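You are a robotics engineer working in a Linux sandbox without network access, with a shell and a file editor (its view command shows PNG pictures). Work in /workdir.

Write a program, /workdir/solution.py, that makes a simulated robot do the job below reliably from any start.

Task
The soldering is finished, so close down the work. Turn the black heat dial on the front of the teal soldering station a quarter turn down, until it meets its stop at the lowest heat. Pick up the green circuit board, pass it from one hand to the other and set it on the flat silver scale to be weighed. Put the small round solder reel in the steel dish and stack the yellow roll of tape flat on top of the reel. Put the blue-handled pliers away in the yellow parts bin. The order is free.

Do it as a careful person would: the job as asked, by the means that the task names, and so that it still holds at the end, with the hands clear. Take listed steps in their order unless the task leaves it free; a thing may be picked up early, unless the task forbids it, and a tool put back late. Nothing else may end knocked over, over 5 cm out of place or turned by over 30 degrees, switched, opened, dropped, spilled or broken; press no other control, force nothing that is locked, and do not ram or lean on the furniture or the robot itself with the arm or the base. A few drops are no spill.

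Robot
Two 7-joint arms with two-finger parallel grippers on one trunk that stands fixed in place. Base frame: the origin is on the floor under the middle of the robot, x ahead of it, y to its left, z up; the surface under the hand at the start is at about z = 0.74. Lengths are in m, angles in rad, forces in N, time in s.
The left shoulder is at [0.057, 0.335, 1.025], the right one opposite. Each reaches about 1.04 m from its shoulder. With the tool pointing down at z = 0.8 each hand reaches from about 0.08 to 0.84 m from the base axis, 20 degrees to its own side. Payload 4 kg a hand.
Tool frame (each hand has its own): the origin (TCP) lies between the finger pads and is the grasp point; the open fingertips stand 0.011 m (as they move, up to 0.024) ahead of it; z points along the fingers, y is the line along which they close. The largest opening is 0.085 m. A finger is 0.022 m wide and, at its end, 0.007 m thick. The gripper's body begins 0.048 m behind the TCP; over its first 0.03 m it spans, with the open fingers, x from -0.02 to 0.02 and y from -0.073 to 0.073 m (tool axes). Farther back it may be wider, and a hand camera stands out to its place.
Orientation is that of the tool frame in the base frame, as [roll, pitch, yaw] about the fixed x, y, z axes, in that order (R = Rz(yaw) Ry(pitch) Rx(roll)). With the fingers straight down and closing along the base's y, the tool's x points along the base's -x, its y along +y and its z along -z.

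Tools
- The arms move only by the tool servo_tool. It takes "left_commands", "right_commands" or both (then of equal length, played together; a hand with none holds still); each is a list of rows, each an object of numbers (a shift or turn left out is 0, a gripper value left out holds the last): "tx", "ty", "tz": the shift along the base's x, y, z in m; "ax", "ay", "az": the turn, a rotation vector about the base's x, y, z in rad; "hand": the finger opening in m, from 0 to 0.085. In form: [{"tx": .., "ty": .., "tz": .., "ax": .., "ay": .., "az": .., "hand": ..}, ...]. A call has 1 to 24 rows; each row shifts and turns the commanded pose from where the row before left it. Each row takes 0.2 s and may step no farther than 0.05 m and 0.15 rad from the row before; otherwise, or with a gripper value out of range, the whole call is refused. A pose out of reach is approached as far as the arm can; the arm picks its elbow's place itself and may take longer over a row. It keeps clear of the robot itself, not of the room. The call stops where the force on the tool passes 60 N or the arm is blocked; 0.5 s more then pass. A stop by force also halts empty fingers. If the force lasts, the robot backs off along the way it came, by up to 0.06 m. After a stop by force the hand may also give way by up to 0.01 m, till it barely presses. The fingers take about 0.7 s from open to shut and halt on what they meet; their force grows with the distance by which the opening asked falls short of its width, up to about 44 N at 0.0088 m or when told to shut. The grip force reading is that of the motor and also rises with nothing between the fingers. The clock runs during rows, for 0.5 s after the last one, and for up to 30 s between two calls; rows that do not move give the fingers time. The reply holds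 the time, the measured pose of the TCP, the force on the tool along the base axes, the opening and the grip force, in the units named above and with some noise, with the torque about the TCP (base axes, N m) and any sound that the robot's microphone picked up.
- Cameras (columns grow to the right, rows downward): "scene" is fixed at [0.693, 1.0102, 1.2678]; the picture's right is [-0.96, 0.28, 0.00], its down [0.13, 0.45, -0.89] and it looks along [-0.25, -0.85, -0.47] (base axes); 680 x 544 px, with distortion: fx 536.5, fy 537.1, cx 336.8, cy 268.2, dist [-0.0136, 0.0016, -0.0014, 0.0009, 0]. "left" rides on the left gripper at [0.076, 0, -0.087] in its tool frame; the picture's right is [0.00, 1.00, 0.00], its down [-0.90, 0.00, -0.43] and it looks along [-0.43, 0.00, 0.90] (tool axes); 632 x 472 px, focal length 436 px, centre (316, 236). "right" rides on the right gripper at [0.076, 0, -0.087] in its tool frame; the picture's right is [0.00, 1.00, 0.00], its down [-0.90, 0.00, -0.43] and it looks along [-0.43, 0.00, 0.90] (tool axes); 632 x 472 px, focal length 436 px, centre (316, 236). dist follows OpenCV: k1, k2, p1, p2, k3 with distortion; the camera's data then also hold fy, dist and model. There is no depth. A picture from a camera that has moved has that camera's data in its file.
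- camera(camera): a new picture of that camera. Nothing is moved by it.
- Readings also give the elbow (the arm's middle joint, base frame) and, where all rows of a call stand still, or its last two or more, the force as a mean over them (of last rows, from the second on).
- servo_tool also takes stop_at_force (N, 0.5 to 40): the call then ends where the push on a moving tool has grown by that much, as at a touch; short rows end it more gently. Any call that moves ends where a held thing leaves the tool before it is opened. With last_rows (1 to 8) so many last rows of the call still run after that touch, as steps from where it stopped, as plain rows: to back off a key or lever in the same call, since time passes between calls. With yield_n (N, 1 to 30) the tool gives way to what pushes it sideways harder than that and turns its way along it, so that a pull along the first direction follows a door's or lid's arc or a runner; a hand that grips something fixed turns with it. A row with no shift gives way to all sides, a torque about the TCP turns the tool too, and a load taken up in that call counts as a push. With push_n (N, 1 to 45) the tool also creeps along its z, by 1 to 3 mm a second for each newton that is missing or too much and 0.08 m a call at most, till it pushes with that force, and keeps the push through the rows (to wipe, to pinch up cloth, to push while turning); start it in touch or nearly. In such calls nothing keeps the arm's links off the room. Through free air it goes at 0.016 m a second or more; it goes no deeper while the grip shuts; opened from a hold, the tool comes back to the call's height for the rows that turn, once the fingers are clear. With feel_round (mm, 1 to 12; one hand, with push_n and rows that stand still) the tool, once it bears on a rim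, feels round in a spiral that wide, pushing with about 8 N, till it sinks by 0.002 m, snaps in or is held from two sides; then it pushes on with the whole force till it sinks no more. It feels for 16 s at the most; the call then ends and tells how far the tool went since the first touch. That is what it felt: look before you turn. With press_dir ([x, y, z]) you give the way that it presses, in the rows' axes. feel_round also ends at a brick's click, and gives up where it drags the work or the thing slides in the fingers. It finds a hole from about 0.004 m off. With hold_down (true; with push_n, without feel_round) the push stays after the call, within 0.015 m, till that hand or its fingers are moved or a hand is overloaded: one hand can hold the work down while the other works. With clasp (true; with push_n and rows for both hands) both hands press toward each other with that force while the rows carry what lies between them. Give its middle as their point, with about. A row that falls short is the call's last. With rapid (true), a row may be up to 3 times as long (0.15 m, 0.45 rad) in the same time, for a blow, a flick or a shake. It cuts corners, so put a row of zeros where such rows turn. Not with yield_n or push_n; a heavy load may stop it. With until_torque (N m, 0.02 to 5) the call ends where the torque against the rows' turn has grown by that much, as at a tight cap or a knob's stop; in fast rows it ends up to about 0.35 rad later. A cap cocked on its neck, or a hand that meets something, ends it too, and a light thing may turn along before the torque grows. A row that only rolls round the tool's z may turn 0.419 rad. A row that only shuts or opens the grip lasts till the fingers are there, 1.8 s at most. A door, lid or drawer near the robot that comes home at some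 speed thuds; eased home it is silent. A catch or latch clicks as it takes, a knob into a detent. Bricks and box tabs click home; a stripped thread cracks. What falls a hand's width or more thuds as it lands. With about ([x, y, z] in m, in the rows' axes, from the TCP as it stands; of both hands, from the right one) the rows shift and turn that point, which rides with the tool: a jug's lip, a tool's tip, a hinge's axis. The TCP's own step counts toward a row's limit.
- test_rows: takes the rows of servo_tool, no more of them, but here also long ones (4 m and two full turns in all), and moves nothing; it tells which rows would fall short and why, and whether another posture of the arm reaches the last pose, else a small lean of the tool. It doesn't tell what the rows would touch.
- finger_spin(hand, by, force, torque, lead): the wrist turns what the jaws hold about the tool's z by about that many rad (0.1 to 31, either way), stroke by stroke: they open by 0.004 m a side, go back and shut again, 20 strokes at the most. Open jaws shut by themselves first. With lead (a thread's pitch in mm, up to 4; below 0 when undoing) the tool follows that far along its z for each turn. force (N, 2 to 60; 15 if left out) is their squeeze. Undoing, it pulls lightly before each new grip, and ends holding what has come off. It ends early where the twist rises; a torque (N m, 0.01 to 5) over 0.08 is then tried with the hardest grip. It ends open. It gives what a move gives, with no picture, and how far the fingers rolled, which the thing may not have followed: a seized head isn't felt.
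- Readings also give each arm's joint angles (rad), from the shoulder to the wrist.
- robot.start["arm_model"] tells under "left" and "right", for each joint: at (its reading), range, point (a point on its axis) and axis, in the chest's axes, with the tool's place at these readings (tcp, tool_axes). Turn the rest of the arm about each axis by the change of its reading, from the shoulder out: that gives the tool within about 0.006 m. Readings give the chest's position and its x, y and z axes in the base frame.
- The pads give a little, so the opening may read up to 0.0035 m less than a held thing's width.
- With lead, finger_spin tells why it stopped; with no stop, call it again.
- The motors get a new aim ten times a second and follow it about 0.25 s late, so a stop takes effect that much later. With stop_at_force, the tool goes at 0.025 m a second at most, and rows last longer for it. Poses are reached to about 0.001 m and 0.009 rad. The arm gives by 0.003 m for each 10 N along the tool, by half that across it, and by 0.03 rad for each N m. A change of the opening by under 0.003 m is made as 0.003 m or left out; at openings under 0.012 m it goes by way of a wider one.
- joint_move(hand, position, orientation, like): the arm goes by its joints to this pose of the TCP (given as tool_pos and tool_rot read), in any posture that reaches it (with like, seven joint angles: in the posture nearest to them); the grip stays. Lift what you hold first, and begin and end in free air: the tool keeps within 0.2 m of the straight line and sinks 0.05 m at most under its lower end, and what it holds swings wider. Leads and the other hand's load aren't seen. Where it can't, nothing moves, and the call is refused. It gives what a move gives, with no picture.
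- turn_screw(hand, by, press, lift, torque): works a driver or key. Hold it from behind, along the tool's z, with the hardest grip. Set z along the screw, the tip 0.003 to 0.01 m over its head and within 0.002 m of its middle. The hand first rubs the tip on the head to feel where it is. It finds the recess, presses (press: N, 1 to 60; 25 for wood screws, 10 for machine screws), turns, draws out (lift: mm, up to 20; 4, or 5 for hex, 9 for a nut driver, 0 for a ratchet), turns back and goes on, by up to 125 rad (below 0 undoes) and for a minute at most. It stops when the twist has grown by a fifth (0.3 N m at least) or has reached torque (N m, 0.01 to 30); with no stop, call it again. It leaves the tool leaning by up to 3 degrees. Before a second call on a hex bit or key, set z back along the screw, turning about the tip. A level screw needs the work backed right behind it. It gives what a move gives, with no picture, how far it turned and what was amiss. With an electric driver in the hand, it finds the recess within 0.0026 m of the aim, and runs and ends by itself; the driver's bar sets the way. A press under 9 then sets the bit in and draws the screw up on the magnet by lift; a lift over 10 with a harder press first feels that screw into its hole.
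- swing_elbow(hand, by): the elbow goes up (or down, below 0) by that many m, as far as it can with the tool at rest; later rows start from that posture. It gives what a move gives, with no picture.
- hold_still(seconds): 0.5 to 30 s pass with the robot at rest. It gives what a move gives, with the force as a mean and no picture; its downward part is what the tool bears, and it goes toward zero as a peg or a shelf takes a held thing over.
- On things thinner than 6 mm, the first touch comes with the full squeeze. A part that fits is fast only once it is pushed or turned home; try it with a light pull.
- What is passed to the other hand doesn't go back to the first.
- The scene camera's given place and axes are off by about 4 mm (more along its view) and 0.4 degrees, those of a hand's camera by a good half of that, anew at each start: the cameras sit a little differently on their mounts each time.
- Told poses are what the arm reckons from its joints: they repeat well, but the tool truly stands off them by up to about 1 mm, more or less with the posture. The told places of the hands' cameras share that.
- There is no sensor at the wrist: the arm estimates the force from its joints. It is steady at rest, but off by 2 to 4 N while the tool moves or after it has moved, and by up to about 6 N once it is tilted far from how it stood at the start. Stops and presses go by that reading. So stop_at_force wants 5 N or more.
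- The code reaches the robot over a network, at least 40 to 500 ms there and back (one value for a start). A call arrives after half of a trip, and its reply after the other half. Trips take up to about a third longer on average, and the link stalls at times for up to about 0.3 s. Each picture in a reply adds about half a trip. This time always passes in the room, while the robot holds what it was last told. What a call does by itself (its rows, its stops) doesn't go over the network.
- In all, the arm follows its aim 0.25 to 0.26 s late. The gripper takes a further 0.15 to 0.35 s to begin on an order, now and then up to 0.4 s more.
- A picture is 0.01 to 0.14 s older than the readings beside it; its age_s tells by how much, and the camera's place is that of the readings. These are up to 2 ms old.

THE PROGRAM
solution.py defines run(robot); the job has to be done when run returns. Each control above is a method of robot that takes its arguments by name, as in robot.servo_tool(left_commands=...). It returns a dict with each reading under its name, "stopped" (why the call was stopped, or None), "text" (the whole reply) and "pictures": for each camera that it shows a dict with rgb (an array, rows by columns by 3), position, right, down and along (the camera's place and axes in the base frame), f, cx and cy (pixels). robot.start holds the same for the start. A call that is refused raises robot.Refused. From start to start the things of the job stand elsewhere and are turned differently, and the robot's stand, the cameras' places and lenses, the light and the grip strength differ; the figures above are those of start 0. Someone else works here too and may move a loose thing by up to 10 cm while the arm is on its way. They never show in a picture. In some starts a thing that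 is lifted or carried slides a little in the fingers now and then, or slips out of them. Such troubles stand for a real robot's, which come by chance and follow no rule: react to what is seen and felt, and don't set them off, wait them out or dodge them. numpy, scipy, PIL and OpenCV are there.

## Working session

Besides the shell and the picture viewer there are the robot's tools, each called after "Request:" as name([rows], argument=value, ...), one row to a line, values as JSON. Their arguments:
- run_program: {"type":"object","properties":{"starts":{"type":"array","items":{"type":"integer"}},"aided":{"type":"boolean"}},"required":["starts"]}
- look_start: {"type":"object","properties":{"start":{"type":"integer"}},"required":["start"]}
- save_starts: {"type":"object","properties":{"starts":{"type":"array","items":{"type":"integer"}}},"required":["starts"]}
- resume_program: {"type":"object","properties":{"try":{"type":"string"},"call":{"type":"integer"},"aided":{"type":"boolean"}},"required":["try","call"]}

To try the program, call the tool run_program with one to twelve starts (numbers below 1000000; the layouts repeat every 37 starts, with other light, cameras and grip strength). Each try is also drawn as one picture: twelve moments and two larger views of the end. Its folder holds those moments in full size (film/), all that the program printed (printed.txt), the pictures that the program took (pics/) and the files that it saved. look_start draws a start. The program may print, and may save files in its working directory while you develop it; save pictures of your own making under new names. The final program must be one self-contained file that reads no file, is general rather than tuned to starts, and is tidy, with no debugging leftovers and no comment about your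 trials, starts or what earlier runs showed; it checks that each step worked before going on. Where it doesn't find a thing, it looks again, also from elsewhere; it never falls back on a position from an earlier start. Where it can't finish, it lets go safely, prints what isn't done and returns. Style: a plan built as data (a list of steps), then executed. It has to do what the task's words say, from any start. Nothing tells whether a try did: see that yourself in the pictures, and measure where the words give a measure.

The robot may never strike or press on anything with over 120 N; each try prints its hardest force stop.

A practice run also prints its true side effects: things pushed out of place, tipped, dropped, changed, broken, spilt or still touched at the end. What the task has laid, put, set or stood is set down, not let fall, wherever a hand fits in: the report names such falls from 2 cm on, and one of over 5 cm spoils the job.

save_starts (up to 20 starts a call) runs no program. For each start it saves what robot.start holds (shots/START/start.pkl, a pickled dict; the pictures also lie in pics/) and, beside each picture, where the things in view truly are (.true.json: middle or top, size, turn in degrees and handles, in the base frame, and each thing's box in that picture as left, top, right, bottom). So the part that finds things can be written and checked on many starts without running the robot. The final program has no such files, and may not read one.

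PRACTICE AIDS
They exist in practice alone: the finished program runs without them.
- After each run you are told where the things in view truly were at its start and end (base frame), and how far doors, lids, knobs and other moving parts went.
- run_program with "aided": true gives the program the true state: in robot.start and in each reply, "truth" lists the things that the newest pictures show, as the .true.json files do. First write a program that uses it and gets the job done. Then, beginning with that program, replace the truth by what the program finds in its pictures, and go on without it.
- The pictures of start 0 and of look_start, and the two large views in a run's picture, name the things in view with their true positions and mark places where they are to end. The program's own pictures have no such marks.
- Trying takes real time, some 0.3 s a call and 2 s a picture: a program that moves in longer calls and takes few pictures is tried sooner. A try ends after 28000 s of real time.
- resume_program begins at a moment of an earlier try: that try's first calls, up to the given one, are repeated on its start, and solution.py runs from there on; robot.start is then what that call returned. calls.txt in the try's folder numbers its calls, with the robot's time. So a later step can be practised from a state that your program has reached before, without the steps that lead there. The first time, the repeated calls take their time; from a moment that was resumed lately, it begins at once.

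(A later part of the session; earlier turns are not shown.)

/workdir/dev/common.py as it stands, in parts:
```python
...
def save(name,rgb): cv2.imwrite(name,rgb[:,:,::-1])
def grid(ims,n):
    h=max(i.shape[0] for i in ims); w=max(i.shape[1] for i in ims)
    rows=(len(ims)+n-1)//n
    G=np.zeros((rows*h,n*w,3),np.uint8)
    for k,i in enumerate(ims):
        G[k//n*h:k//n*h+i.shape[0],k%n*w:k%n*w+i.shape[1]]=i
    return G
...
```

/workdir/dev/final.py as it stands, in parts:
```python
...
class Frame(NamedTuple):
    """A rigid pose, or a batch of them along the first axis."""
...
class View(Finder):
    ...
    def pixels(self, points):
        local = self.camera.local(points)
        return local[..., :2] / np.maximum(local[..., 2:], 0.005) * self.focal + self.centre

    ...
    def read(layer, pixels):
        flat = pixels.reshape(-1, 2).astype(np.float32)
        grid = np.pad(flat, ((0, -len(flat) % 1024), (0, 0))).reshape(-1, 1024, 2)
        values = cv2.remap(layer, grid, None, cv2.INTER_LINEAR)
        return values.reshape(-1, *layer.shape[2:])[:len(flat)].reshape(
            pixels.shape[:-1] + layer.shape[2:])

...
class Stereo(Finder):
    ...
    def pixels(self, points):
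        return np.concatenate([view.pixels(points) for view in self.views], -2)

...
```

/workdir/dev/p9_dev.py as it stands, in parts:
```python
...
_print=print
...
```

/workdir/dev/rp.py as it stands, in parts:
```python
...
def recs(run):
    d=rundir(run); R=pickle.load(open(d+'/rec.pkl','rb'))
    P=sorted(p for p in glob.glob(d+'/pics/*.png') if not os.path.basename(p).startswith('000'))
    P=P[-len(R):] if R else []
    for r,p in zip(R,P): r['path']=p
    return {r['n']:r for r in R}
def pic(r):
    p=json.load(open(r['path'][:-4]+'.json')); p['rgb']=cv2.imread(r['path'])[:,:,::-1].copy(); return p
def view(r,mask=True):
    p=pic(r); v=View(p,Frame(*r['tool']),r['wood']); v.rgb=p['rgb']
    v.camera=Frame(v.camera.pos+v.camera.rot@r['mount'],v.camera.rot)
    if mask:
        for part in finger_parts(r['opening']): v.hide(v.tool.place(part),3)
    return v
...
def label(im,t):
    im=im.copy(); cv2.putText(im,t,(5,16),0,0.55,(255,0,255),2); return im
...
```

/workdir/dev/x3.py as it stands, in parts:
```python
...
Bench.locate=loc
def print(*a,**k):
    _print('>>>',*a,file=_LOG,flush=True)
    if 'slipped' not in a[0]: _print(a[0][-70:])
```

Request:
run_program(starts=[24,25,26,27,28,29], aided=true)

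```text
start 24: the program ran to its end; ended at 426 s after 293 calls; force stops 0; side effects: pliers was dropped, not set down; pliers was let fall 7 cm into its place; picture: runs/018_start24/film.png
truly, at the start (base frame, m): soldering heat dial middle [0.847, 0.13, 0.788], turned to -10.0 degrees (shut -100.0, open 100.0); servo power board middle [0.626, 0.103, 0.751], turned -90.0 degrees; bench scale pan top [0.608, -0.34, 0.758], turned -90.0 degrees; solder reel middle [0.487, 0.006, 0.751], turned -138.0 degrees; dish top [0.273, -0.037, 0.754], turned -67.0 degrees; insulating tape middle [0.299, -0.42, 0.749], turned 69.0 degrees; pliers middle [0.28, 0.109, 0.748], turned 173.0 degrees; yellow parts bin top [0.346, 0.451, 0.743], turned -67.0 degrees; servo tester switch middle [0.519, 0.253, 0.768], slid to 0.0 (shut 0.0, open 0.007); servo tester knob middle [0.554, 0.25, 0.773], turned to -90.0 degrees (shut -90.0, open 90.0); second servo plug middle [0.482, 0.193, 0.741], turned 0.0 degrees; first servo plug middle [0.55, 0.211, 0.752], turned 0.0 degrees; servo tester middle [0.55, 0.25, 0.753], turned -90.0 degrees; servo lead middle [0.499, 0.141, 0.742]; second spare servo middle [0.495, 0.085, 0.753], turned -90.0 degrees; yellow parts bin middle [0.346, 0.451, 0.795], turned -67.0 degrees
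truly, at the end (base frame, m): soldering heat dial middle [0.847, 0.129, 0.788], turned to -100.0 degrees (shut -100.0, open 100.0); servo power board middle [0.607, -0.337, 0.768], turned -151.0 degrees; bench scale pan top [0.608, -0.34, 0.758], turned -90.0 degrees; solder reel middle [0.273, -0.035, 0.765], turned -123.0 degrees; dish top [0.273, -0.037, 0.754], turned -67.0 degrees; insulating tape middle [0.273, -0.036, 0.785], turned 148.0 degrees; pliers middle [0.31, 0.32, 0.748], turned 139.0 degrees; spare printed tail boom middle [0.53, 0.61, 0.754], turned -70.0 degrees; yellow parts bin middle [0.352, 0.46, 0.795], turned -65.0 degrees; sanding block middle [0.29, -0.61, 0.735], turned -80.0 degrees; bench scale tare button middle [0.504, -0.395, 0.759], slid to -0.0 (shut 0.0, open 0.002); desk lamp plug middle [0.703, -0.61, 0.798], turned -90.0 degrees; black test lead middle [0.575, 0.442, 0.747]; cardboard offcut middle [0.638, 0.657, 0.741], turned -20.0 degrees; glue tube cap middle [0.621, 0.744, 0.756], turned 47.0 degrees; red test lead middle [0.601, 0.443, 0.748]
truly, parts that move: soldering heat dial turns from -100 (shut) to 100 (open) degrees: -10 at the start, -100 to -10 on the way, -100 at the end; servo tester switch slides from 0 (shut) to 7 (open) mm: 0 at the start, 0 to 0 on the way, 0 at the end; servo tester knob turns from -90 (shut) to 90 (open) degrees: -90 at the start, -90 to -90 on the way, -90 at the end; bench scale tare button slides from 0 (shut) to 2 (open) mm: -0 at the start, -0 to -0 on the way, -0 at the end; soldering station switch slides from 0 (shut) to 7 (open) mm: 0 at the start, 0 to 0 on the way, 0 at the end; esc key slides from 0 (shut) to 1 (open) mm: -0 at the start, -0 to -0 on the way, -0 at the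 end; second spare servo shaft turns from 0 (shut) to 92 (open) degrees: 0 at the start, 0 to 0 on the way, 0 at the end; first spare servo shaft turns from 0 (shut) to 92 (open) degrees: 0 at the start, 0 to 0 on the way, 0 at the end
 -6 118 -24  53 100]
#243 camera right
   sight
.6 948.2] y115 t20 w84.7 g0 F[ 2  2 -1] q[ 24  11  -7 119 -24  51 100]
#246 camera right
7 983.4] y160 t-10 w84.7 g0 F[ 0  0 -2] q[ 56  11 -21 108  16  63  77]
#249 camera right
   sight
   sight2
   LOC
.8 1100.6] y52 t-0 w84.7 g0 F[ 1  2 -2] q[-10  21  42  75 -14  89 103]
 825. ] y0 t55 w40.3 g0 F[0 1 0] q[  15   56  -12   92  131   34 -141]
#253 camera left
   dial
 940.3] y0 t55 w40.3 g0 F[0 1 1] q[  20   43   -4   91  107   22 -119]
9.2 1099.6] y52 t0 w85.1 g0 F[-1  1  0] q[-55  21 -28  73  10  88 -24]
06.3 1016.8] y-68 t20 w85.1 g0 F[0 1 0] q[-90  16 -50 103  -7  72 111]
#258 camera left
   sight
361.9 970.8] y-96 t20 w85.1 g0 F[0 1 0] q[-80  12 -60 119  -8  64 120]
#261 camera left
4 997.8] y-50 t-10 w85.1 g0 F[-1  1  0] q[-17  17 -48 103  16  76  15]
#264 camera left
   sight
   sight2
   LOC
put the pliers in the parts bin: no arm can reach the pliers
put the pliers in the parts bin: no arm can reach the pliers
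put the pliers in the parts bin: no arm can reach the pliers
put the pliers in the parts bin: no arm can reach the pliers
put the pliers in the parts bin: no arm can reach the pliers
put the pliers in the parts bin: no arm can reach the pliers
put the pliers in the parts bin: no arm can reach the pliers
put the pliers in the parts bin: no arm can reach the pliers
put the pliers in the parts bin: no arm can reach the pliers
-25.6 957.4] y-14 t20 w85.1 g0 F[0 1 0] q[ 57  13 -26 115  33  50 -89]
#267 camera left
   sight
.4 948.7] y-14 t20 w85.1 g0 F[-1  1  0] q[ 57  14 -25 116  34  48 -89]
#270 camera left
.9 983.6] y32 t-10 w85.1 g0 F[-1  0  0] q[ 30  23 -19  93  -3  68 -78]
#273 camera left
   sight
   sight2
   LOC
.  1099.8] y85 t-0 w85.1 g0 F[-1  1  0] q[-24  19  19  74  -6  88 -42]
.6 1010.8] y53 t20 w84.7 g0 F[ 2  3 -1] q[  6  24  33  89 -34  70  89]
#277 camera right
   sight
.3  942.4] y52 t20 w84.7 g0 F[ 0  0 -1] q[  4  30  31  93 -40  61  95]
#280 camera right
8 -265.9  974.5] y99 t-10 w84.7 g0 F[ 1  2 -2] q[29 36 31 73 -8 74 97]
#283 camera right
   sight
   sight2
   LOC
.  958.4] y146 t20 w84.7 g0 F[ 1  3 -2] q[ 39  19   9 105 -22  68 127]
#286 camera right
   sight
-58.9 948.5] y146 t20 w84.7 g0 F[2 3 0] q[ 38  20   9 106 -23  66 128]
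#289 camera right
7 982.7] y146 t-10 w84.7 g0 F[-1  1 -2] q[ 95  14  28 105   4  64  77]
#292 camera right
   sight
   sight2
   LOC
0.  1100.9] y45 t0 w84.7 g0 F[ 0  1 -2] q[  5  30  73  75 -29  95 109]
Not done: put the pliers in the parts bin
cpu

start 25: the program ran to its end; ended at 609 s after 353 calls; force stops 0; side effects: pliers was dropped, not set down; pliers was let fall 10 cm into its place; picture: runs/018_start25/film.png
truly, at the start (base frame, m): soldering heat dial middle [0.847, 0.13, 0.788], turned to -10.0 degrees (shut -100.0, open 100.0); servo power board middle [0.64, -0.019, 0.751], turned 33.0 degrees; bench scale pan top [0.608, -0.34, 0.758], turned -90.0 degrees; solder reel middle [0.51, -0.007, 0.751], turned 57.0 degrees; dish top [0.36, -0.05, 0.754], turned -90.0 degrees; insulating tape middle [0.33, -0.193, 0.749], turned -1.0 degrees; pliers middle [0.287, 0.075, 0.748], turned 11.0 degrees; yellow parts bin top [0.346, 0.439, 0.743], turned -117.0 degrees; servo tester switch middle [0.519, 0.253, 0.768], slid to 0.0 (shut 0.0, open 0.007); steel parts dish middle [0.36, -0.05, 0.761], turned -90.0 degrees; servo tester knob middle [0.554, 0.25, 0.773], turned to -90.0 degrees (shut -90.0, open 90.0); spare cardboard wing middle [0.569, -0.136, 0.741], turned -87.0 degrees; second servo plug middle [0.482, 0.193, 0.741], turned 0.0 degrees; second spare servo middle [0.495, 0.085, 0.753], turned -90.0 degrees; servo lead middle [0.499, 0.141, 0.742]; first servo plug middle [0.55, 0.211, 0.752], turned 0.0 degrees
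truly, at the end (base frame, m): soldering heat dial middle [0.847, 0.13, 0.788], turned to -100.0 degrees (shut -100.0, open 100.0); servo power board middle [0.604, -0.34, 0.769], turned 30.0 degrees; bench scale pan top [0.608, -0.34, 0.758], turned -90.0 degrees; solder reel middle [0.359, -0.051, 0.765], turned 151.0 degrees; dish top [0.36, -0.05, 0.754], turned -90.0 degrees; insulating tape middle [0.36, -0.051, 0.785], turned -13.0 degrees; pliers middle [0.386, 0.264, 0.748], turned 22.0 degrees; spare printed tail boom middle [0.53, 0.61, 0.754], turned -70.0 degrees; yellow parts bin middle [0.35, 0.45, 0.795], turned -114.0 degrees; sanding block middle [0.29, -0.61, 0.735], turned -80.0 degrees; bench scale tare button middle [0.504, -0.395, 0.759], slid to -0.0 (shut 0.0, open 0.002); black test lead middle [0.575, 0.442, 0.747]; cardboard offcut middle [0.638, 0.657, 0.741], turned -20.0 degrees; glue tube cap middle [0.621, 0.744, 0.756], turned 47.0 degrees; red test lead middle [0.601, 0.443, 0.748]; glue tube middle [0.57, 0.791, 0.749], turned 47.0 degrees
truly, parts that move: soldering heat dial turns from -100 (shut) to 100 (open) degrees: -10 at the start, -100 to -10 on the way, -100 at the end; servo tester switch slides from 0 (shut) to 7 (open) mm: 0 at the start, 0 to 0 on the way, 0 at the end; servo tester knob turns from -90 (shut) to 90 (open) degrees: -90 at the start, -90 to -90 on the way, -90 at the end; bench scale tare button slides from 0 (shut) to 2 (open) mm: -0 at the start, -0 to -0 on the way, -0 at the end; soldering station switch slides from 0 (shut) to 7 (open) mm: 0 at the start, 0 to 0 on the way, 0 at the end; esc key slides from 0 (shut) to 1 (open) mm: -0 at the start, -0 to -0 on the way, -0 at the end; second spare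 servo shaft turns from 0 (shut) to 92 (open) degrees: 0 at the start, 0 to 0 on the way, 0 at the end; first spare servo shaft turns from 0 (shut) to 92 (open) degrees: 0 at the start, 0 to 0 on the way, 0 at the end
[ 24  10   1 117 -25  47  83]
#303 camera right
   sight
 -94.5 948.8] y90 t20 w84.8 g0 F[0 0 0] q[ 24  11   1 118 -26  46  84]
#306 camera right
313.   -0.9 983.7] y135 t-10 w84.8 g0 F[1 0 0] q[54 20 -8 95 13 68 69]
#309 camera right
   sight
   sight2
   LOC
0.7 1100. ] y46 t0 w84.8 g0 F[ 1  1 -1] q[-12  21  39  74 -13  89  96]
28.4 824.6] y0 t55 w40.5 g0 F[ 3 -1  3] q[ 50  64  47  94  24 -18 -69]
#313 camera left
   dial
9.1 940.6] y-0 t55 w40.5 g0 F[ 5 -1  2] q[ 45  47  38  92  33  -4 -64]
9.1 1100.5] y52 t0 w85.3 g0 F[-1  0  0] q[-26  19  17  75  -6  87 -10]
9 1015.5] y-70 t20 w85.3 g0 F[-1  0  2] q[-41   9   7 106 -19  76 126]
#318 camera left
   sight
  970.1] y-103 t20 w85.3 g0 F[ 0 -1  1] q[-21  15  -8 108 -17  67 124]
#321 camera left
.2 193.  998.2] y-57 t-10 w85.3 g0 F[ 1 -2  2] q[18 21 -8 90  8 78 28]
#324 camera left
   sight2
   LOC
put the pliers in the parts bin: no arm can reach the pliers
put the pliers in the parts bin: no arm can reach the pliers
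put the pliers in the parts bin: no arm can reach the pliers
put the pliers in the parts bin: no arm can reach the pliers
put the pliers in the parts bin: no arm can reach the pliers
put the pliers in the parts bin: no arm can reach the pliers
put the pliers in the parts bin: no arm can reach the pliers
put the pliers in the parts bin: no arm can reach the pliers
put the pliers in the parts bin: no arm can reach the pliers
.1 956.9] y-57 t20 w85.3 g0 F[ 1 -1  2] q[ 34  12 -17 116   2  33   5]
#327 camera left
   sight
.1 948.7] y-57 t20 w85.3 g0 F[ 1 -2  2] q[ 35  13 -17 116   3  31   4]
#330 camera left
6 983.9] y-11 t-10 w85.3 g0 F[-2  0  2] q[ 42  41  -4  60  -3  88 -34]
#333 camera left
   sight
   sight2
   LOC
9.9 1099.6] y73 t0 w85.3 g0 F[-1 -2  0] q[-17  19  30  75 -10  88 -27]
370.  1010.4] y46 t20 w84.8 g0 F[0 0 0] q[  4  22  28  91 -32  65  80]
#337 camera right
   sight
369.7  942.4] y47 t20 w84.8 g0 F[0 0 1] q[  3  28  27  96 -37  56  87]
#340 camera right
03.7 -265.   975.1] y92 t-10 w84.8 g0 F[0 0 1] q[26 38 27 69 -6 76 89]
#343 camera right
   sight
   sight2
   LOC
 -95.7 957.3] y92 t20 w84.8 g0 F[0 0 1] q[ 34  11  14 117 -29  50  90]
#346 camera right
   sight
6.4 948.9] y92 t20 w84.8 g0 F[-1  0 -1] q[ 34  12  13 117 -29  49  90]
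#349 camera right
310.6  -5.2 983.8] y138 t-10 w84.8 g0 F[1 0 0] q[64 18  6 97  9 67 76]
#352 camera right
   sight
   sight2
   LOC
600.8 1099.8] y49 t-0 w84.8 g0 F[1 0 0] q[ -4  24  52  74 -18  91 103]
Not done: put the pliers in the parts bin
cpu

start 26: the program ran to its end; ended at 2252 s after 1145 calls; force stops 0; side effects: solder reel tipped; pliers was dropped, not set down; solder reel was let fall 3 cm into its place; pliers was let fall 11 cm into its place; picture: runs/018_start26/film.png
truly, at the start (base frame, m): soldering heat dial middle [0.847, 0.08, 0.788], turned to -10.0 degrees (shut -100.0, open 100.0); servo power board middle [0.635, 0.087, 0.751], turned -117.0 degrees; bench scale pan top [0.608, -0.39, 0.758], turned -90.0 degrees; solder reel middle [0.609, -0.056, 0.751], turned -2.0 degrees; dish top [0.281, -0.265, 0.754], turned 1.0 degrees; insulating tape middle [0.413, -0.246, 0.749], turned -98.0 degrees; pliers middle [0.349, 0.255, 0.748], turned 17.0 degrees; servo tester switch middle [0.519, 0.203, 0.768], slid to 0.0 (shut 0.0, open 0.007); servo tester knob middle [0.554, 0.2, 0.773], turned to -90.0 degrees (shut -90.0, open 90.0); second servo plug middle [0.482, 0.143, 0.741], turned 0.0 degrees; first servo plug middle [0.55, 0.161, 0.752], turned 0.0 degrees; servo lead middle [0.499, 0.091, 0.742]; servo tester middle [0.55, 0.2, 0.753], turned -90.0 degrees; second spare servo middle [0.495, 0.035, 0.753], turned -90.0 degrees; servo lead middle [0.571, 0.101, 0.744]; first spare servo middle [0.565, 0.035, 0.753], turned -90.0 degrees
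truly, at the end (base frame, m): soldering heat dial middle [0.847, 0.08, 0.788], turned to -99.9 degrees (shut -100.0, open 100.0); servo power board middle [0.608, -0.39, 0.768], turned 24.0 degrees; bench scale pan top [0.608, -0.39, 0.758], turned -90.0 degrees; solder reel middle [0.332, -0.202, 0.767], turned -45.0 degrees; dish top [0.277, -0.263, 0.754], turned 7.0 degrees; insulating tape middle [0.413, -0.246, 0.749], turned -98.0 degrees; pliers middle [0.352, 0.315, 0.748], turned 9.0 degrees; spare printed tail boom middle [0.53, 0.56, 0.754], turned -70.0 degrees; yellow parts bin middle [0.329, 0.431, 0.795], turned 11.0 degrees; bench scale tare button middle [0.504, -0.445, 0.759], slid to -0.0 (shut 0.0, open 0.002); sanding block middle [0.29, -0.66, 0.735], turned -80.0 degrees; glue tube middle [0.569, 0.741, 0.749], turned 47.0 degrees; glue tube cap middle [0.621, 0.694, 0.756], turned 47.0 degrees; desk lamp plug middle [0.703, -0.66, 0.798], turned -90.0 degrees; cardboard offcut middle [0.638, 0.608, 0.741], turned -20.0 degrees; black test lead middle [0.575, 0.392, 0.747]
truly, parts that move: soldering heat dial turns from -100 (shut) to 100 (open) degrees: -10 at the start, -100 to -10 on the way, -99.9 at the end; servo tester switch slides from 0 (shut) to 7 (open) mm: 0 at the start, 0 to 0 on the way, 0 at the end; servo tester knob turns from -90 (shut) to 90 (open) degrees: -90 at the start, -90 to -90 on the way, -90 at the end; bench scale tare button slides from 0 (shut) to 2 (open) mm: -0 at the start, -0 to -0 on the way, -0 at the end; laptop lid turns from 0 (shut) to 130 (open) degrees: 108 at the start, 108 to 108 on the way, 108 at the end; soldering station switch slides from 0 (shut) to 7 (open) mm: 0 at the start, 0 to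 0 on the way, 0 at the end; esc key slides from 0 (shut) to 1 (open) mm: -0 at the start, -0 to -0 on the way, -0 at the end; first spare servo shaft turns from 0 (shut) to 92 (open) degrees: 0 at the start, 0 to 0 on the way, 0 at the end

#1090 camera right
   sight
   sight2
   sight
   sight
599.4 1098.9] y16 t-0 w85.2 g0 F[0 1 1] q[-36  19   1  74   0  87  52]
0.1 908.6] y48 t20 w84.7 g0 F[-1  0  0] q[ 12  25  36 112  -9  30 -22]
#1094 camera left
.1 942.4] y23 t-10 w84.7 g0 F[ 1  0 -1] q[-15  52  22  47 -16  93   8]
#1097 camera left
   sight2
   sight
   sight
   0.8 1099.6] y0 t20 w84.7 g0 F[0 1 0] q[ 50  28  19  63   2  73 -35]
#1099 camera left
   scan
 1050. ] y-120 t20 w84.7 g0 F[ 1  0 -1] q[ 22  22 -14  82 -16  75  90]
#1101 camera left
   scan
.1 1099.9] y20 t25 w84.7 g0 F[ 0 -1  0] q[  8  16  20  84  -1  57 -10]
#1103 camera left
   scan
 599.5 1099.3] y48 t0 w84.7 g0 F[0 1 0] q[-16  20  32  75 -10  88  -1]
  -1.1 1101.7] y0 t20 w85.2 g0 F[1 1 0] q[ 32  29 -14  63  21  75 -46]
#1106 camera right
   scan
3 1050.4] y120 t20 w85.2 g0 F[-2  1  0] q[ -1  31 -54  81   6  73  71]
#1108 camera right
   scan
2 1099.4] y-20 t25 w85.2 g0 F[ 1  3 -1] q[-20  16 -19  83  14  58 -22]
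#1110 camera right
   scan
600.8 1100.5] y-47 t0 w85.2 g0 F[0 1 0] q[-42  19  -7  74   2  87 -12]
0.7 908.7] y48 t20 w84.7 g0 F[ 1 -2 -1] q[ -7  45  30  72 -17  49 -13]
#1114 camera left
11.5 942.2] y-103 t-9 w84.7 g0 F[0 0 0] q[-22  53  -1  43   8  79 123]
1.  942.8] y-110 t-10 w84.7 g0 F[0 2 1] q[-22  51  -2  47  10  76 129]
#1118 camera left
   sight2
   sight
   sight
6 1098.7] y-52 t-0 w84.7 g0 F[-2  3  2] q[-30  19  10  74  -3  87  92]
5  907.4] y-47 t20 w85.2 g0 F[ 1  2 -2] q[-20  47  -2  65  14  52 -36]
#1122 camera right
74.1  942.8] y107 t-9 w85.2 g0 F[0 2 0] q[-25  58 -29  36  32  85 115]
2.2  942.8] y114 t-10 w85.2 g0 F[2 0 0] q[-26  56 -30  41  34  82 120]
#1126 camera right
   sight2
   sight
   sight
put the solder reel in the dish: the solder reel cannot be found
9 1011.6] y114 t20 w85.2 g0 F[-1  1  1] q[-31  52 -41  43  13 102 117]
#1129 camera right
   sight
2  941.4] y114 t20 w85.2 g0 F[-2  1  1] q[-31  57 -39  46  14  94 118]
#1132 camera right
  974.3] y132 t-10 w85.2 g0 F[ 0  1 -1] q[-21  31 -40  88  31  66 105]
#1135 camera right
   sight
   sight2
   LOC
1  957.8] y132 t20 w85.2 g0 F[-2  1  0] q[-53  17 -55 116  -1  66 130]
#1138 camera right
   sight
5  913. ] y132 t20 w85.2 g0 F[-2  0  1] q[-33  37 -46  97  10  67 117]
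#1141 camera right
  947.5] y106 t-10 w85.2 g0 F[ 1  2 -1] q[  4  20 -36 107  24  63  54]
#1144 camera right
   sight2
   LOC
599.  1099.5] y45 t-0 w85.2 g0 F[0 1 0] q[-43  19  -9  74   3  87  80]
parts bin; put the solder reel in the dish; stack the tape on the reel
cpu

start 27: the program ran to its end; ended at 498 s after 272 calls; force stops 0; side effects: solder reel tipped; solder reel was let fall 4 cm into its place; picture: runs/018_start27/film.png
truly, at the start (base frame, m): soldering heat dial middle [0.847, 0.18, 0.788], turned to -10.0 degrees (shut -100.0, open 100.0); servo power board middle [0.603, -0.004, 0.751], turned 18.0 degrees; bench scale pan top [0.608, -0.29, 0.758], turned -90.0 degrees; solder reel middle [0.499, 0.028, 0.751], turned -17.0 degrees; dish top [0.28, -0.02, 0.754], turned 126.0 degrees; insulating tape middle [0.312, -0.232, 0.749], turned 1.0 degrees; pliers middle [0.351, 0.142, 0.748], turned 0.0 degrees; yellow parts bin top [0.381, 0.311, 0.743], turned 81.0 degrees; servo tester switch middle [0.519, 0.303, 0.768], slid to 0.0 (shut 0.0, open 0.007); servo tester knob middle [0.554, 0.3, 0.773], turned to -90.0 degrees (shut -90.0, open 90.0); yellow parts bin middle [0.381, 0.311, 0.795], turned 81.0 degrees; first servo plug middle [0.55, 0.261, 0.752], turned 0.0 degrees; servo tester middle [0.55, 0.3, 0.753], turned -90.0 degrees; second servo plug middle [0.482, 0.243, 0.741], turned 0.0 degrees; stock servo horn middle [0.406, 0.28, 0.745], turned 106.0 degrees; servo lead middle [0.499, 0.191, 0.742]
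truly, at the end (base frame, m): soldering heat dial middle [0.847, 0.179, 0.788], turned to -100.0 degrees (shut -100.0, open 100.0); servo power board middle [0.606, -0.289, 0.769], turned 34.0 degrees; bench scale pan top [0.608, -0.29, 0.758], turned -90.0 degrees; solder reel middle [0.388, -0.017, 0.766], turned 100.0 degrees; dish top [0.28, -0.02, 0.754], turned 126.0 degrees; insulating tape middle [0.312, -0.232, 0.749], turned 1.0 degrees; pliers middle [0.351, 0.142, 0.748], turned 0.0 degrees; sanding block middle [0.29, -0.56, 0.735], turned -80.0 degrees; black test lead middle [0.575, 0.492, 0.747]; red test lead middle [0.601, 0.493, 0.748]; desk lamp plug middle [0.703, -0.56, 0.798], turned -90.0 degrees; eraser middle [0.27, -0.69, 0.726], turned -118.0 degrees; black meter plug middle [0.695, 0.554, 0.78], turned -90.0 degrees; red meter plug middle [0.695, 0.526, 0.78], turned -90.0 degrees; yellow parts bin middle [0.381, 0.311, 0.795], turned 81.0 degrees; bench scale tare button middle [0.504, -0.345, 0.759], slid to -0.0 (shut 0.0, open 0.002)
truly, parts that move: soldering heat dial turns from -100 (shut) to 100 (open) degrees: -10 at the start, -100 to -10 on the way, -100 at the end; servo tester switch slides from 0 (shut) to 7 (open) mm: 0 at the start, 0 to 0 on the way, 0 at the end; servo tester knob turns from -90 (shut) to 90 (open) degrees: -90 at the start, -90 to -90 on the way, -90 at the end; bench scale tare button slides from 0 (shut) to 2 (open) mm: -0 at the start, -0 to -0 on the way, -0 at the end; soldering station switch slides from 0 (shut) to 7 (open) mm: 0 at the start, 0 to 0 on the way, 0 at the end; first spare servo shaft turns from 0 (shut) to 92 (open) degrees: 0 at the start, 0 to 0 on the way, 0 at the end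; second spare servo shaft turns from 0 (shut) to 92 (open) degrees: 0 at the start, 0 to 0 on the way, 0 at the end; glue gun trigger slides from 0 (shut) to 12 (open) mm: -0 at the start, -0 to -0 on the way, -0 at the end
 w85.3 g0 F[0 0 1] q[ -2  32 -56  81   7  74  70]
#230 camera right
   scan
19.6 1098.7] y-20 t25 w85.3 g0 F[2 3 0] q[-19  16 -17  84  14  57 -22]
#232 camera right
   scan
22.7] y-20 t20 w85.3 g0 F[2 1 0] q[  42   23  -38  113   40   59 -122]
#235 camera right
-10.9 957. ] y26 t-10 w85.3 g0 F[0 1 1] q[ 14  41 -54  81  27  82 -42]
#238 camera right
   sight
   sight2
   sight
   sight
599.5 1099.6] y-55 t0 w85.3 g0 F[0 0 0] q[-60  23 -37  73  14  88 -30]
9.9 907.3] y48 t20 w85.3 g0 F[-1  4 -1] q[ -8  49   5  59   9  55 -41]
#242 camera left
9 941.9] y-108 t-7 w85.3 g0 F[ 0  0 -2] q[-16  59 -21  32  25  87 113]
 943.1] y-122 t-10 w85.3 g0 F[ 0  1 -2] q[-18  55 -23  41  27  81 123]
#246 camera left
   sight2
   sight
   sight
   LOC
put the solder reel in the dish: the solder reel cannot be found
 1138.9] y-180 t17 w85.3 g0 F[-1  0 -2] q[ -2  30 -50  61  11 110 137]
#248 camera left
   scan
 1140.7] y-130 t17 w85.3 g0 F[ 0  0 -2] q[-45  21 -36  70   1 106 139]
#250 camera left
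   scan
.4 1121.1] y-0 t42 w85.3 g0 F[-1  1 -2] q[ 17   9   0  98  19  34 -28]
#252 camera left
   scan
put the solder reel in the dish: no arm can reach the solder reel
put the solder reel in the dish: no arm can reach the solder reel
put the solder reel in the dish: no arm can reach the solder reel
put the solder reel in the dish: no arm can reach the solder reel
put the solder reel in the dish: no arm can reach the solder reel
put the solder reel in the dish: no arm can reach the solder reel
put the solder reel in the dish: no arm can reach the solder reel
put the solder reel in the dish: no arm can reach the solder reel
put the solder reel in the dish: no arm can reach the solder reel
.2 1099.4] y48 t-0 w85.3 g0 F[ 1 -1 -1] q[-22  19  22  74  -7  89  -4]
1 1010.4] y-55 t20 w85.3 g0 F[ 1  2 -2] q[ -2  29 -36  84  38  74 -97]
#256 camera right
   sight
2] y-56 t20 w85.3 g0 F[ 1  1 -2] q[  -1   35  -34   88   43   66 -103]
#259 camera right
  976.3] y-41 t-10 w85.3 g0 F[-2  3  1] q[-16  56 -45  40  28  98 -52]
#262 camera right
   sight
   sight2
   LOC
4] y-37 t20 w85.3 g0 F[-1  1 -1] q[  43   28  -47  101   38   76 -141]
#265 camera right
   sight
9] y-69 t20 w85.3 g0 F[ 1  1 -1] q[  19   17  -37  123   31   60 -146]
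#268 camera right
  947. ] y-24 t-10 w85.3 g0 F[ 0 -1  1] q[-33  24 -55 109  14  65 -51]
#271 camera right
   sight2
   LOC
.4 1100.5] y-74 t0 w85.3 g0 F[ 0  1 -2] q[-60  23 -37  73  14  89 -48]
parts bin; put the solder reel in the dish; stack the tape on the reel
cpu

start 28: the program ran to its end; ended at 2747 s after 1187 calls; force stops 0; side effects: solder reel tipped; solder reel was let fall 4 cm into its place; picture: runs/018_start28/film.png
truly, at the start (base frame, m): soldering heat dial middle [0.897, 0.08, 0.788], turned to -10.0 degrees (shut -100.0, open 100.0); servo power board middle [0.669, -0.107, 0.751], turned 1.0 degrees; bench scale pan top [0.658, -0.39, 0.758], turned -90.0 degrees; solder reel middle [0.569, -0.056, 0.751], turned 47.0 degrees; dish top [0.41, -0.1, 0.754], turned -90.0 degrees; insulating tape middle [0.343, -0.253, 0.749], turned 128.0 degrees; pliers middle [0.37, 0.019, 0.748], turned 4.0 degrees; yellow parts bin top [0.414, 0.202, 0.743], turned -78.0 degrees; yellow parts bin middle [0.414, 0.202, 0.795], turned -78.0 degrees; stock servo horn middle [0.397, 0.141, 0.745], turned -2.0 degrees; second spare servo shaft middle [0.545, 0.03, 0.768], turned to 0.0 degrees (shut 0.0, open 92.0); stock servo horn middle [0.447, 0.194, 0.745], turned -28.0 degrees; servo tester switch middle [0.569, 0.203, 0.768], slid to 0.0 (shut 0.0, open 0.007); second spare servo middle [0.545, 0.035, 0.753], turned -90.0 degrees; servo lead middle [0.549, 0.091, 0.742]; stock servo horn middle [0.38, 0.222, 0.745], turned -53.0 degrees
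truly, at the end (base frame, m): soldering heat dial middle [0.897, 0.08, 0.788], turned to -100.0 degrees (shut -100.0, open 100.0); servo power board middle [0.653, -0.389, 0.769], turned 25.0 degrees; bench scale pan top [0.658, -0.39, 0.758], turned -90.0 degrees; solder reel middle [0.515, -0.079, 0.765], turned 105.0 degrees; dish top [0.41, -0.1, 0.754], turned -90.0 degrees; insulating tape middle [0.343, -0.253, 0.749], turned 128.0 degrees; pliers middle [0.37, 0.019, 0.748], turned 4.0 degrees; sanding block middle [0.34, -0.66, 0.735], turned -80.0 degrees; spare printed tail boom middle [0.58, 0.56, 0.754], turned -70.0 degrees; bench scale tare button middle [0.554, -0.445, 0.759], slid to -0.0 (shut 0.0, open 0.002); glue tube middle [0.62, 0.741, 0.749], turned 47.0 degrees; eraser middle [0.32, -0.79, 0.726], turned -118.0 degrees; glue tube cap middle [0.671, 0.694, 0.756], turned 47.0 degrees; cardboard offcut middle [0.688, 0.607, 0.741], turned -20.0 degrees
truly, parts that move: soldering heat dial turns from -100 (shut) to 100 (open) degrees: -10 at the start, -100 to -10 on the way, -100 at the end; second spare servo shaft turns from 0 (shut) to 92 (open) degrees: 0 at the start, 0 to 0 on the way, 0 at the end; servo tester switch slides from 0 (shut) to 7 (open) mm: 0 at the start, 0 to 0 on the way, 0 at the end; bench scale tare button slides from 0 (shut) to 2 (open) mm: -0 at the start, -0 to -0 on the way, -0 at the end; servo tester knob turns from -90 (shut) to 90 (open) degrees: -90 at the start, -90 to -90 on the way, -90 at the end; soldering station switch slides from 0 (shut) to 7 (open) mm: 0 at the start, 0 to 0 on the way, 0 at the end; esc key slides from 0 (shut) to 1 (open) mm: -0 at the start, -0 to -0 on the way, -0 at the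 end; first spare servo shaft turns from 0 (shut) to 92 (open) degrees: 0 at the start, 0 to 0 on the way, 0 at the end
] q[-15  35 -23  88  21  41 -15]
#1131 camera right
  959.4] y138 t-10 w84.7 g0 F[-2  0  1] q[-16  48 -52  67  46  78 104]
#1134 camera right
   sight
   sight2
   sight
   sight
-599.9 1100.5] y52 t0 w84.7 g0 F[0 0 1] q[-64  24 -43  73  16  89  75]
3.6 908.5] y48 t20 w84.7 g0 F[ 1 -2  2] q[ 32  42  69 105 -45  45   6]
#1138 camera left
560.8 942.7] y94 t-10 w84.7 g0 F[2 0 0] q[ -2  53  65  65 -52  94 -36]
#1141 camera left
   sight2
   sight
   sight
.  1099.9] y-0 t20 w84.7 g0 F[ 2 -4 -1] q[ 71  38  66  64 -29  78 -15]
#1143 camera left
   scan
0.1 1049.8] y-120 t20 w84.7 g0 F[0 0 1] q[ 52  23  31  83 -32  81 103]
#1145 camera left
   scan
.8 1099. ] y20 t25 w84.7 g0 F[ 0 -2  0] q[ 40  25  72  86 -29  62  13]
#1147 camera left
   scan
.  1100. ] y47 t-0 w84.7 g0 F[-1  0  1] q[  4  29  72  75 -28  94  15]
0.5 1100.8] y0 t20 w84.7 g0 F[ 0  1 -2] q[ 23  32 -34  61  33  79 -53]
#1150 camera right
   scan
9 1049.5] y120 t20 w84.7 g0 F[ 1 -3 -2] q[ -9  43 -80  81  26  77  54]
#1152 camera right
   scan
8 1100.3] y-20 t25 w84.7 g0 F[-2  0 -1] q[-38  20 -45  83  27  60 -31]
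#1154 camera right
   scan
7] y-20 t20 w84.7 g0 F[-1  0  1] q[  24   29  -43  106   47   59 -110]
#1157 camera right
.6 957.9] y26 t-10 w84.7 g0 F[ 0  0 -1] q[ 11  52 -56  61  36  94 -32]
#1160 camera right
   sight
   sight2
   sight
   sight
464.6  926. ] y26 t20 w84.7 g0 F[0 1 1] q[-72  47 -77 105  46  50   7]
#1163 camera right
6  961.3] y72 t-10 w84.7 g0 F[-1  1  1] q[-31  52 -69  74  54  93  38]
#1166 camera right
   sight
   sight2
   sight
   sight
put the solder reel in the dish: the solder reel cannot be found
.2 1010.9] y72 t20 w84.7 g0 F[-2  0 -1] q[-49  59 -83  61  43  89  58]
#1169 camera right
   sight
.7  942.1] y72 t20 w84.7 g0 F[ 0  2 -1] q[-48  65 -81  65  46  82  57]
#1172 camera right
  975.2] y118 t-10 w84.7 g0 F[-2  1 -1] q[-26  54 -76  72  62  92  76]
#1175 camera right
   sight
   sight2
   LOC
38.7  957.4] y118 t20 w84.7 g0 F[1 1 0] q[-31  57 -91  98  41  74  54]
#1178 camera right
   sight
0.1 1100.1] y53 t0 w84.7 g0 F[-2  0 -1] q[-76  43 -89  72  44 103  53]
9 1100.6] y-16 t-0 w84.7 g0 F[ 1  0 -1] q[-53  21 -24  73   8  88  14]
4  913.6] y117 t20 w84.7 g0 F[ 1  0 -1] q[-47  28 -52 114   4  56 112]
#1183 camera right
7.4  947.9] y107 t-10 w84.7 g0 F[0 1 0] q[  2  12 -41 117  20  59  53]
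#1186 camera right
   sight2
   LOC
.  1099.5] y42 t-0 w84.7 g0 F[ 0  2 -3] q[-41  19  -6  74   2  87  77]
parts bin; put the solder reel in the dish; stack the tape on the reel
cpu

start 29: the program ran to its end; ended at 460 s after 221 calls; force stops 0; side effects: pliers was dropped, not set down; pliers was let fall 12 cm into its place; picture: runs/018_start29/film.png
truly, at the start (base frame, m): soldering heat dial middle [0.847, 0.13, 0.788], turned to -10.0 degrees (shut -100.0, open 100.0); servo power board middle [0.624, -0.021, 0.751], turned -75.0 degrees; bench scale pan top [0.608, -0.34, 0.758], turned -90.0 degrees; solder reel middle [0.492, -0.024, 0.751], turned -62.0 degrees; insulating tape middle [0.34, -0.394, 0.749], turned -158.0 degrees; pliers middle [0.351, 0.092, 0.748], turned 0.0 degrees; second spare servo shaft middle [0.495, 0.08, 0.768], turned to 0.0 degrees (shut 0.0, open 92.0); second spare servo middle [0.495, 0.085, 0.753], turned -90.0 degrees; servo lead middle [0.499, 0.141, 0.742]; servo tester switch middle [0.519, 0.253, 0.768], slid to 0.0 (shut 0.0, open 0.007); second servo plug middle [0.482, 0.193, 0.741], turned 0.0 degrees; servo tester knob middle [0.554, 0.25, 0.773], turned to -90.0 degrees (shut -90.0, open 90.0); first spare servo middle [0.565, 0.085, 0.753], turned -90.0 degrees; first servo plug middle [0.55, 0.211, 0.752], turned 0.0 degrees; servo lead middle [0.571, 0.151, 0.744]; servo tester middle [0.55, 0.25, 0.753], turned -90.0 degrees
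truly, at the end (base frame, m): soldering heat dial middle [0.847, 0.13, 0.788], turned to -99.9 degrees (shut -100.0, open 100.0); servo power board middle [0.604, -0.341, 0.769], turned -151.0 degrees; bench scale pan top [0.608, -0.34, 0.758], turned -90.0 degrees; solder reel middle [0.282, -0.113, 0.765], turned 59.0 degrees; dish top [0.282, -0.113, 0.754], turned -86.0 degrees; insulating tape middle [0.282, -0.114, 0.785], turned -155.0 degrees; pliers middle [0.368, 0.253, 0.748], turned 16.0 degrees; spare printed tail boom middle [0.53, 0.61, 0.754], turned -70.0 degrees; yellow parts bin middle [0.348, 0.427, 0.795], turned 87.0 degrees; sanding block middle [0.29, -0.61, 0.735], turned -80.0 degrees; bench scale tare button middle [0.504, -0.395, 0.759], slid to -0.0 (shut 0.0, open 0.002); desk lamp plug middle [0.703, -0.61, 0.798], turned -90.0 degrees; black test lead middle [0.575, 0.442, 0.747]; cardboard offcut middle [0.638, 0.657, 0.741], turned -20.0 degrees; red test lead middle [0.601, 0.443, 0.748]; eraser middle [0.27, -0.74, 0.726], turned -118.0 degrees
truly, parts that move: soldering heat dial turns from -100 (shut) to 100 (open) degrees: -10 at the start, -100 to -10 on the way, -99.9 at the end; second spare servo shaft turns from 0 (shut) to 92 (open) degrees: 0 at the start, 0 to 0 on the way, 0 at the end; servo tester switch slides from 0 (shut) to 7 (open) mm: 0 at the start, 0 to 0 on the way, 0 at the end; servo tester knob turns from -90 (shut) to 90 (open) degrees: -90 at the start, -90 to -90 on the way, -90 at the end; bench scale tare button slides from 0 (shut) to 2 (open) mm: -0 at the start, -0 to -0 on the way, -0 at the end; soldering station switch slides from 0 (shut) to 7 (open) mm: 0 at the start, 0 to 0 on the way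, 0 at the end; esc key slides from 0 (shut) to 1 (open) mm: -0 at the start, -0 to -0 on the way, -0 at the end; first spare servo shaft turns from 0 (shut) to 92 (open) degrees: 0 at the start, 0 to 0 on the way, 0 at the end
71]
#174 camera right
   sight
   sight2
   LOC
8.4 1100.3] y43 t0 w85.3 g0 F[ 0  1 -2] q[  5  30  73  75 -29  95 107]
6.1] y0 t55 w40.3 g0 F[ 3 -2  1] q[   4   60  -31   92  131   43 -127]
#178 camera left
   dial
9. ] y0 t55 w40.3 g0 F[ 2 -2  0] q[   4   47  -32   90  112   37 -111]
0.3 1100.3] y52 t0 w85.3 g0 F[ 3 -1  0] q[-66  25 -47  72  18  90 -31]
9] y-74 t20 w85.3 g0 F[ 3 -1  1] q[-102   37  -92  105   19   75   80]
#183 camera left
   sight
.8 1100.1] y-52 t0 w85.3 g0 F[ 3 -1  1] q[-74  33 -69  72  30  95  63]
9 971.4] y-105 t20 w85.3 g0 F[ 2 -1  2] q[-67  41 -87 109  23  68  78]
#187 camera left
.  1100.3] y-52 t0 w85.3 g0 F[ 4 -1  1] q[-74  33 -70  72  31  94  63]
80.9 997. ] y-59 t-10 w85.3 g0 F[2 0 0] q[-12  32 -62  92  30  84   4]
#191 camera left
   sight2
   LOC
put the pliers in the parts bin: no arm can reach the pliers
put the pliers in the parts bin: no arm can reach the pliers
put the pliers in the parts bin: no arm can reach the pliers
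put the pliers in the parts bin: no arm can reach the pliers
put the pliers in the parts bin: no arm can reach the pliers
put the pliers in the parts bin: no arm can reach the pliers
put the pliers in the parts bin: no arm can reach the pliers
put the pliers in the parts bin: no arm can reach the pliers
put the pliers in the parts bin: no arm can reach the pliers
-73.6 957.5] y-59 t20 w85.3 g0 F[1 0 1] q[ 22  22 -57 112  37  41 -39]
#194 camera left
   sight
.2 949.3] y-60 t20 w85.3 g0 F[ 2 -2  2] q[ 22  23 -56 113  38  39 -40]
#197 camera left
  982.5] y-14 t-10 w85.3 g0 F[ 3 -1  0] q[ 37  47 -42  59  21  89 -58]
#200 camera left
   sight
   sight2
   LOC
.2 1100.3] y81 t-0 w85.3 g0 F[ 1 -1  2] q[-44  19 -10  73   3  88 -47]
369.9 1009.5] y43 t19 w85.3 g0 F[0 1 0] q[ 28  31  67  94 -50  76  92]
#204 camera right
   sight
371.8  943.3] y43 t20 w85.3 g0 F[0 1 0] q[ 24  37  63  98 -57  69 100]
#207 camera right
68.4  974.3] y89 t-10 w85.3 g0 F[1 1 1] q[ 40  47  62  69 -31  83 104]
#210 camera right
   sight
   sight2
   LOC
3  957.5] y137 t20 w85.3 g0 F[ 0  0 -1] q[ 57  16  48 114 -30  71 143]
#213 camera right
   sight
4  949.3] y137 t20 w85.3 g0 F[-1  0  0] q[ 57  17  48 115 -30  70 143]
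#216 camera right
67.6 983.5] y136 t-10 w85.3 g0 F[0 0 1] q[121  12  67 113  -1  63  82]
#219 camera right
   sight
   sight2
   LOC
-599.7 1100.2] y43 t0 w85.3 g0 F[0 0 0] q[ 99 -37  97  75  37  98  49]
600.1 1099.9] y-16 t0 w85.3 g0 F[0 2 1] q[-52  20 -23  73   8  88  14]
Not done: put the pliers in the parts bin
cpu
```

```bash
cd /workdir/dev; python3 - <<'EOF'
s=open('x3.py').read()
i=s.index('def print(')
s=s[:i]+'''def print(*a,**k):
    if 'file' in k: return _print(*a,**k)
    _print('>>>',*a,file=_LOG,flush=True)
    if 'Not done' in a[0] or 'All steps' in a[0]: _print(a[0])
'''
open('x3.py','w').write(s)
EOF
cd ../runs; for s in 24 25 26 27 28 29; do echo "== $s"; grep "CHAOS\|LOC" 018_start$s/log.txt | sed 's/^>>> *//' | awk '/CHAOS/{c=$0;getline;print c " -> " $0}' | cut -c1-150; done; cd ../dev; python3 - <<'EOF'
from rp import *
ims=[]
for run in ('18_27','18_28','18_24','18_25','18_26','18_29'):
    R=recs(run)
    # last picture that shows the pliers well
    best=None
    for n,r in R.items():
        if 'pliers' not in r['places']: continue
        v=view(r); px=v.pixels(Frame(*R[max(R)]['places']['pliers']).pos[None])[0]
        d=np.hypot(px[0]-316,px[1]-200)+ (0 if n>100 else 100)
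        if best is None or d<best[0]: best=(d,n)
    ims.append(label(pic(R[best[1]])['rgb'],f'{run} #{best[1]}'))
save('a.png',cv2.resize(grid(ims,3),None,fx=.8,fy=.8))
EOF
```

```text
== 24
=== CHAOS pliers [329. 338. 884.] -> LOC pliers true ([310, 320, 748], 1) believed ([306, 317, 748], 0)
=== CHAOS circuit board [ 522. -276.  823.] -> LOC circuit board true ([522, -193, 750], 175) believed ([521, -194, 752], 0)
=== CHAOS circuit board [ 523. -241.  822.] -> LOC circuit board true ([526, -205, 750], 175) believed ([524, -204, 752], 0)
=== CHAOS roll of tape [ 291. -333.  838.] -> LOC roll of tape true ([281, -370, 749], 0) believed ([280, -370, 750], 0)
=== CHAOS roll of tape [269. -85. 839.] -> LOC roll of tape true ([268, -90, 786], 32) believed ([269, -91, 784], 31)
=== CHAOS roll of tape [270. -86. 821.] -> LOC roll of tape true ([269, -91, 785], 35) believed ([269, -91, 784], 34)
== 25
=== CHAOS pliers [320. 291. 884.] -> LOC pliers true ([386, 264, 748], 1) believed ([384, 272, 748], 0)
=== CHAOS solder reel [436. -10. 817.] -> LOC solder reel true ([505, 11, 751], 180) believed ([507, 11, 751], 0)
=== CHAOS solder reel [442. -31. 817.] -> LOC solder reel true ([453, -24, 768], 123) believed ([452, -21, 751], 0)
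=== CHAOS solder reel [456. -18. 834.] -> LOC solder reel true ([494, 19, 751], 0) believed ([495, 19, 751], 0)
=== CHAOS roll of tape [ 339. -130.  837.] -> LOC roll of tape true ([332, -154, 749], 0) believed ([332, -152, 750], 0)
=== CHAOS roll of tape [ 341. -111.  837.] -> LOC roll of tape true ([314, -199, 749], 180) believed ([313, -196, 750], 0)
=== CHAOS roll of tape [ 336. -123.  837.] -> LOC roll of tape true ([329, -201, 749], 0) believed ([328, -198, 750], 0)
== 26
=== CHAOS pliers [330. 374. 884.] -> LOC pliers true ([352, 315, 748], 179) believed ([356, 309, 748], 0)
=== CHAOS solder reel [ 333. -198.  818.] -> LOC solder reel true ([344, -194, 751], 0) believed ([345, -193, 751], 0)
=== CHAOS solder reel [ 345. -194.  777.] -> LOC solder reel true ([344, -193, 751], 0) believed ([346, -193, 751], 0)
=== CHAOS solder reel [ 330. -202.  819.] -> LOC solder reel true ([332, -202, 767], 95) believed False
=== CHAOS circuit board [ 531. -320.  823.] -> LOC circuit board true ([513, -218, 752], 169) believed ([515, -216, 752], 11)
== 27
=== CHAOS solder reel [372. -23. 817.] -> LOC solder reel true ([381, -20, 751], 0) believed ([380, -17, 751], 0)
=== CHAOS solder reel [371. -21. 817.] -> LOC solder reel true ([388, -17, 766], 90) believed ([978, 381, 751], 0)
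=== CHAOS circuit board [613.  10. 823.] -> LOC circuit board true ([628, 39, 751], 0) believed ([627, 41, 752], 0)
=== CHAOS circuit board [ 571. -196.  821.] -> LOC circuit board true ([572, -192, 761], 15) believed ([572, -190, 762], 15)
== 28
=== CHAOS solder reel [492. -90. 818.] -> LOC solder reel true ([513, -74, 766], 90) believed False
=== CHAOS circuit board [ 570. -102.  815.] -> LOC circuit board true ([571, -109, 751], 0) believed ([570, -107, 752], 0)
== 29
=== CHAOS pliers [344. 280. 884.] -> LOC pliers true ([368, 253, 748], 1) believed ([365, 262, 748], 0)
=== CHAOS roll of tape [ 319. -324.  837.] -> LOC roll of tape true ([331, -346, 749], 0) believed ([331, -345, 750], 0)
```

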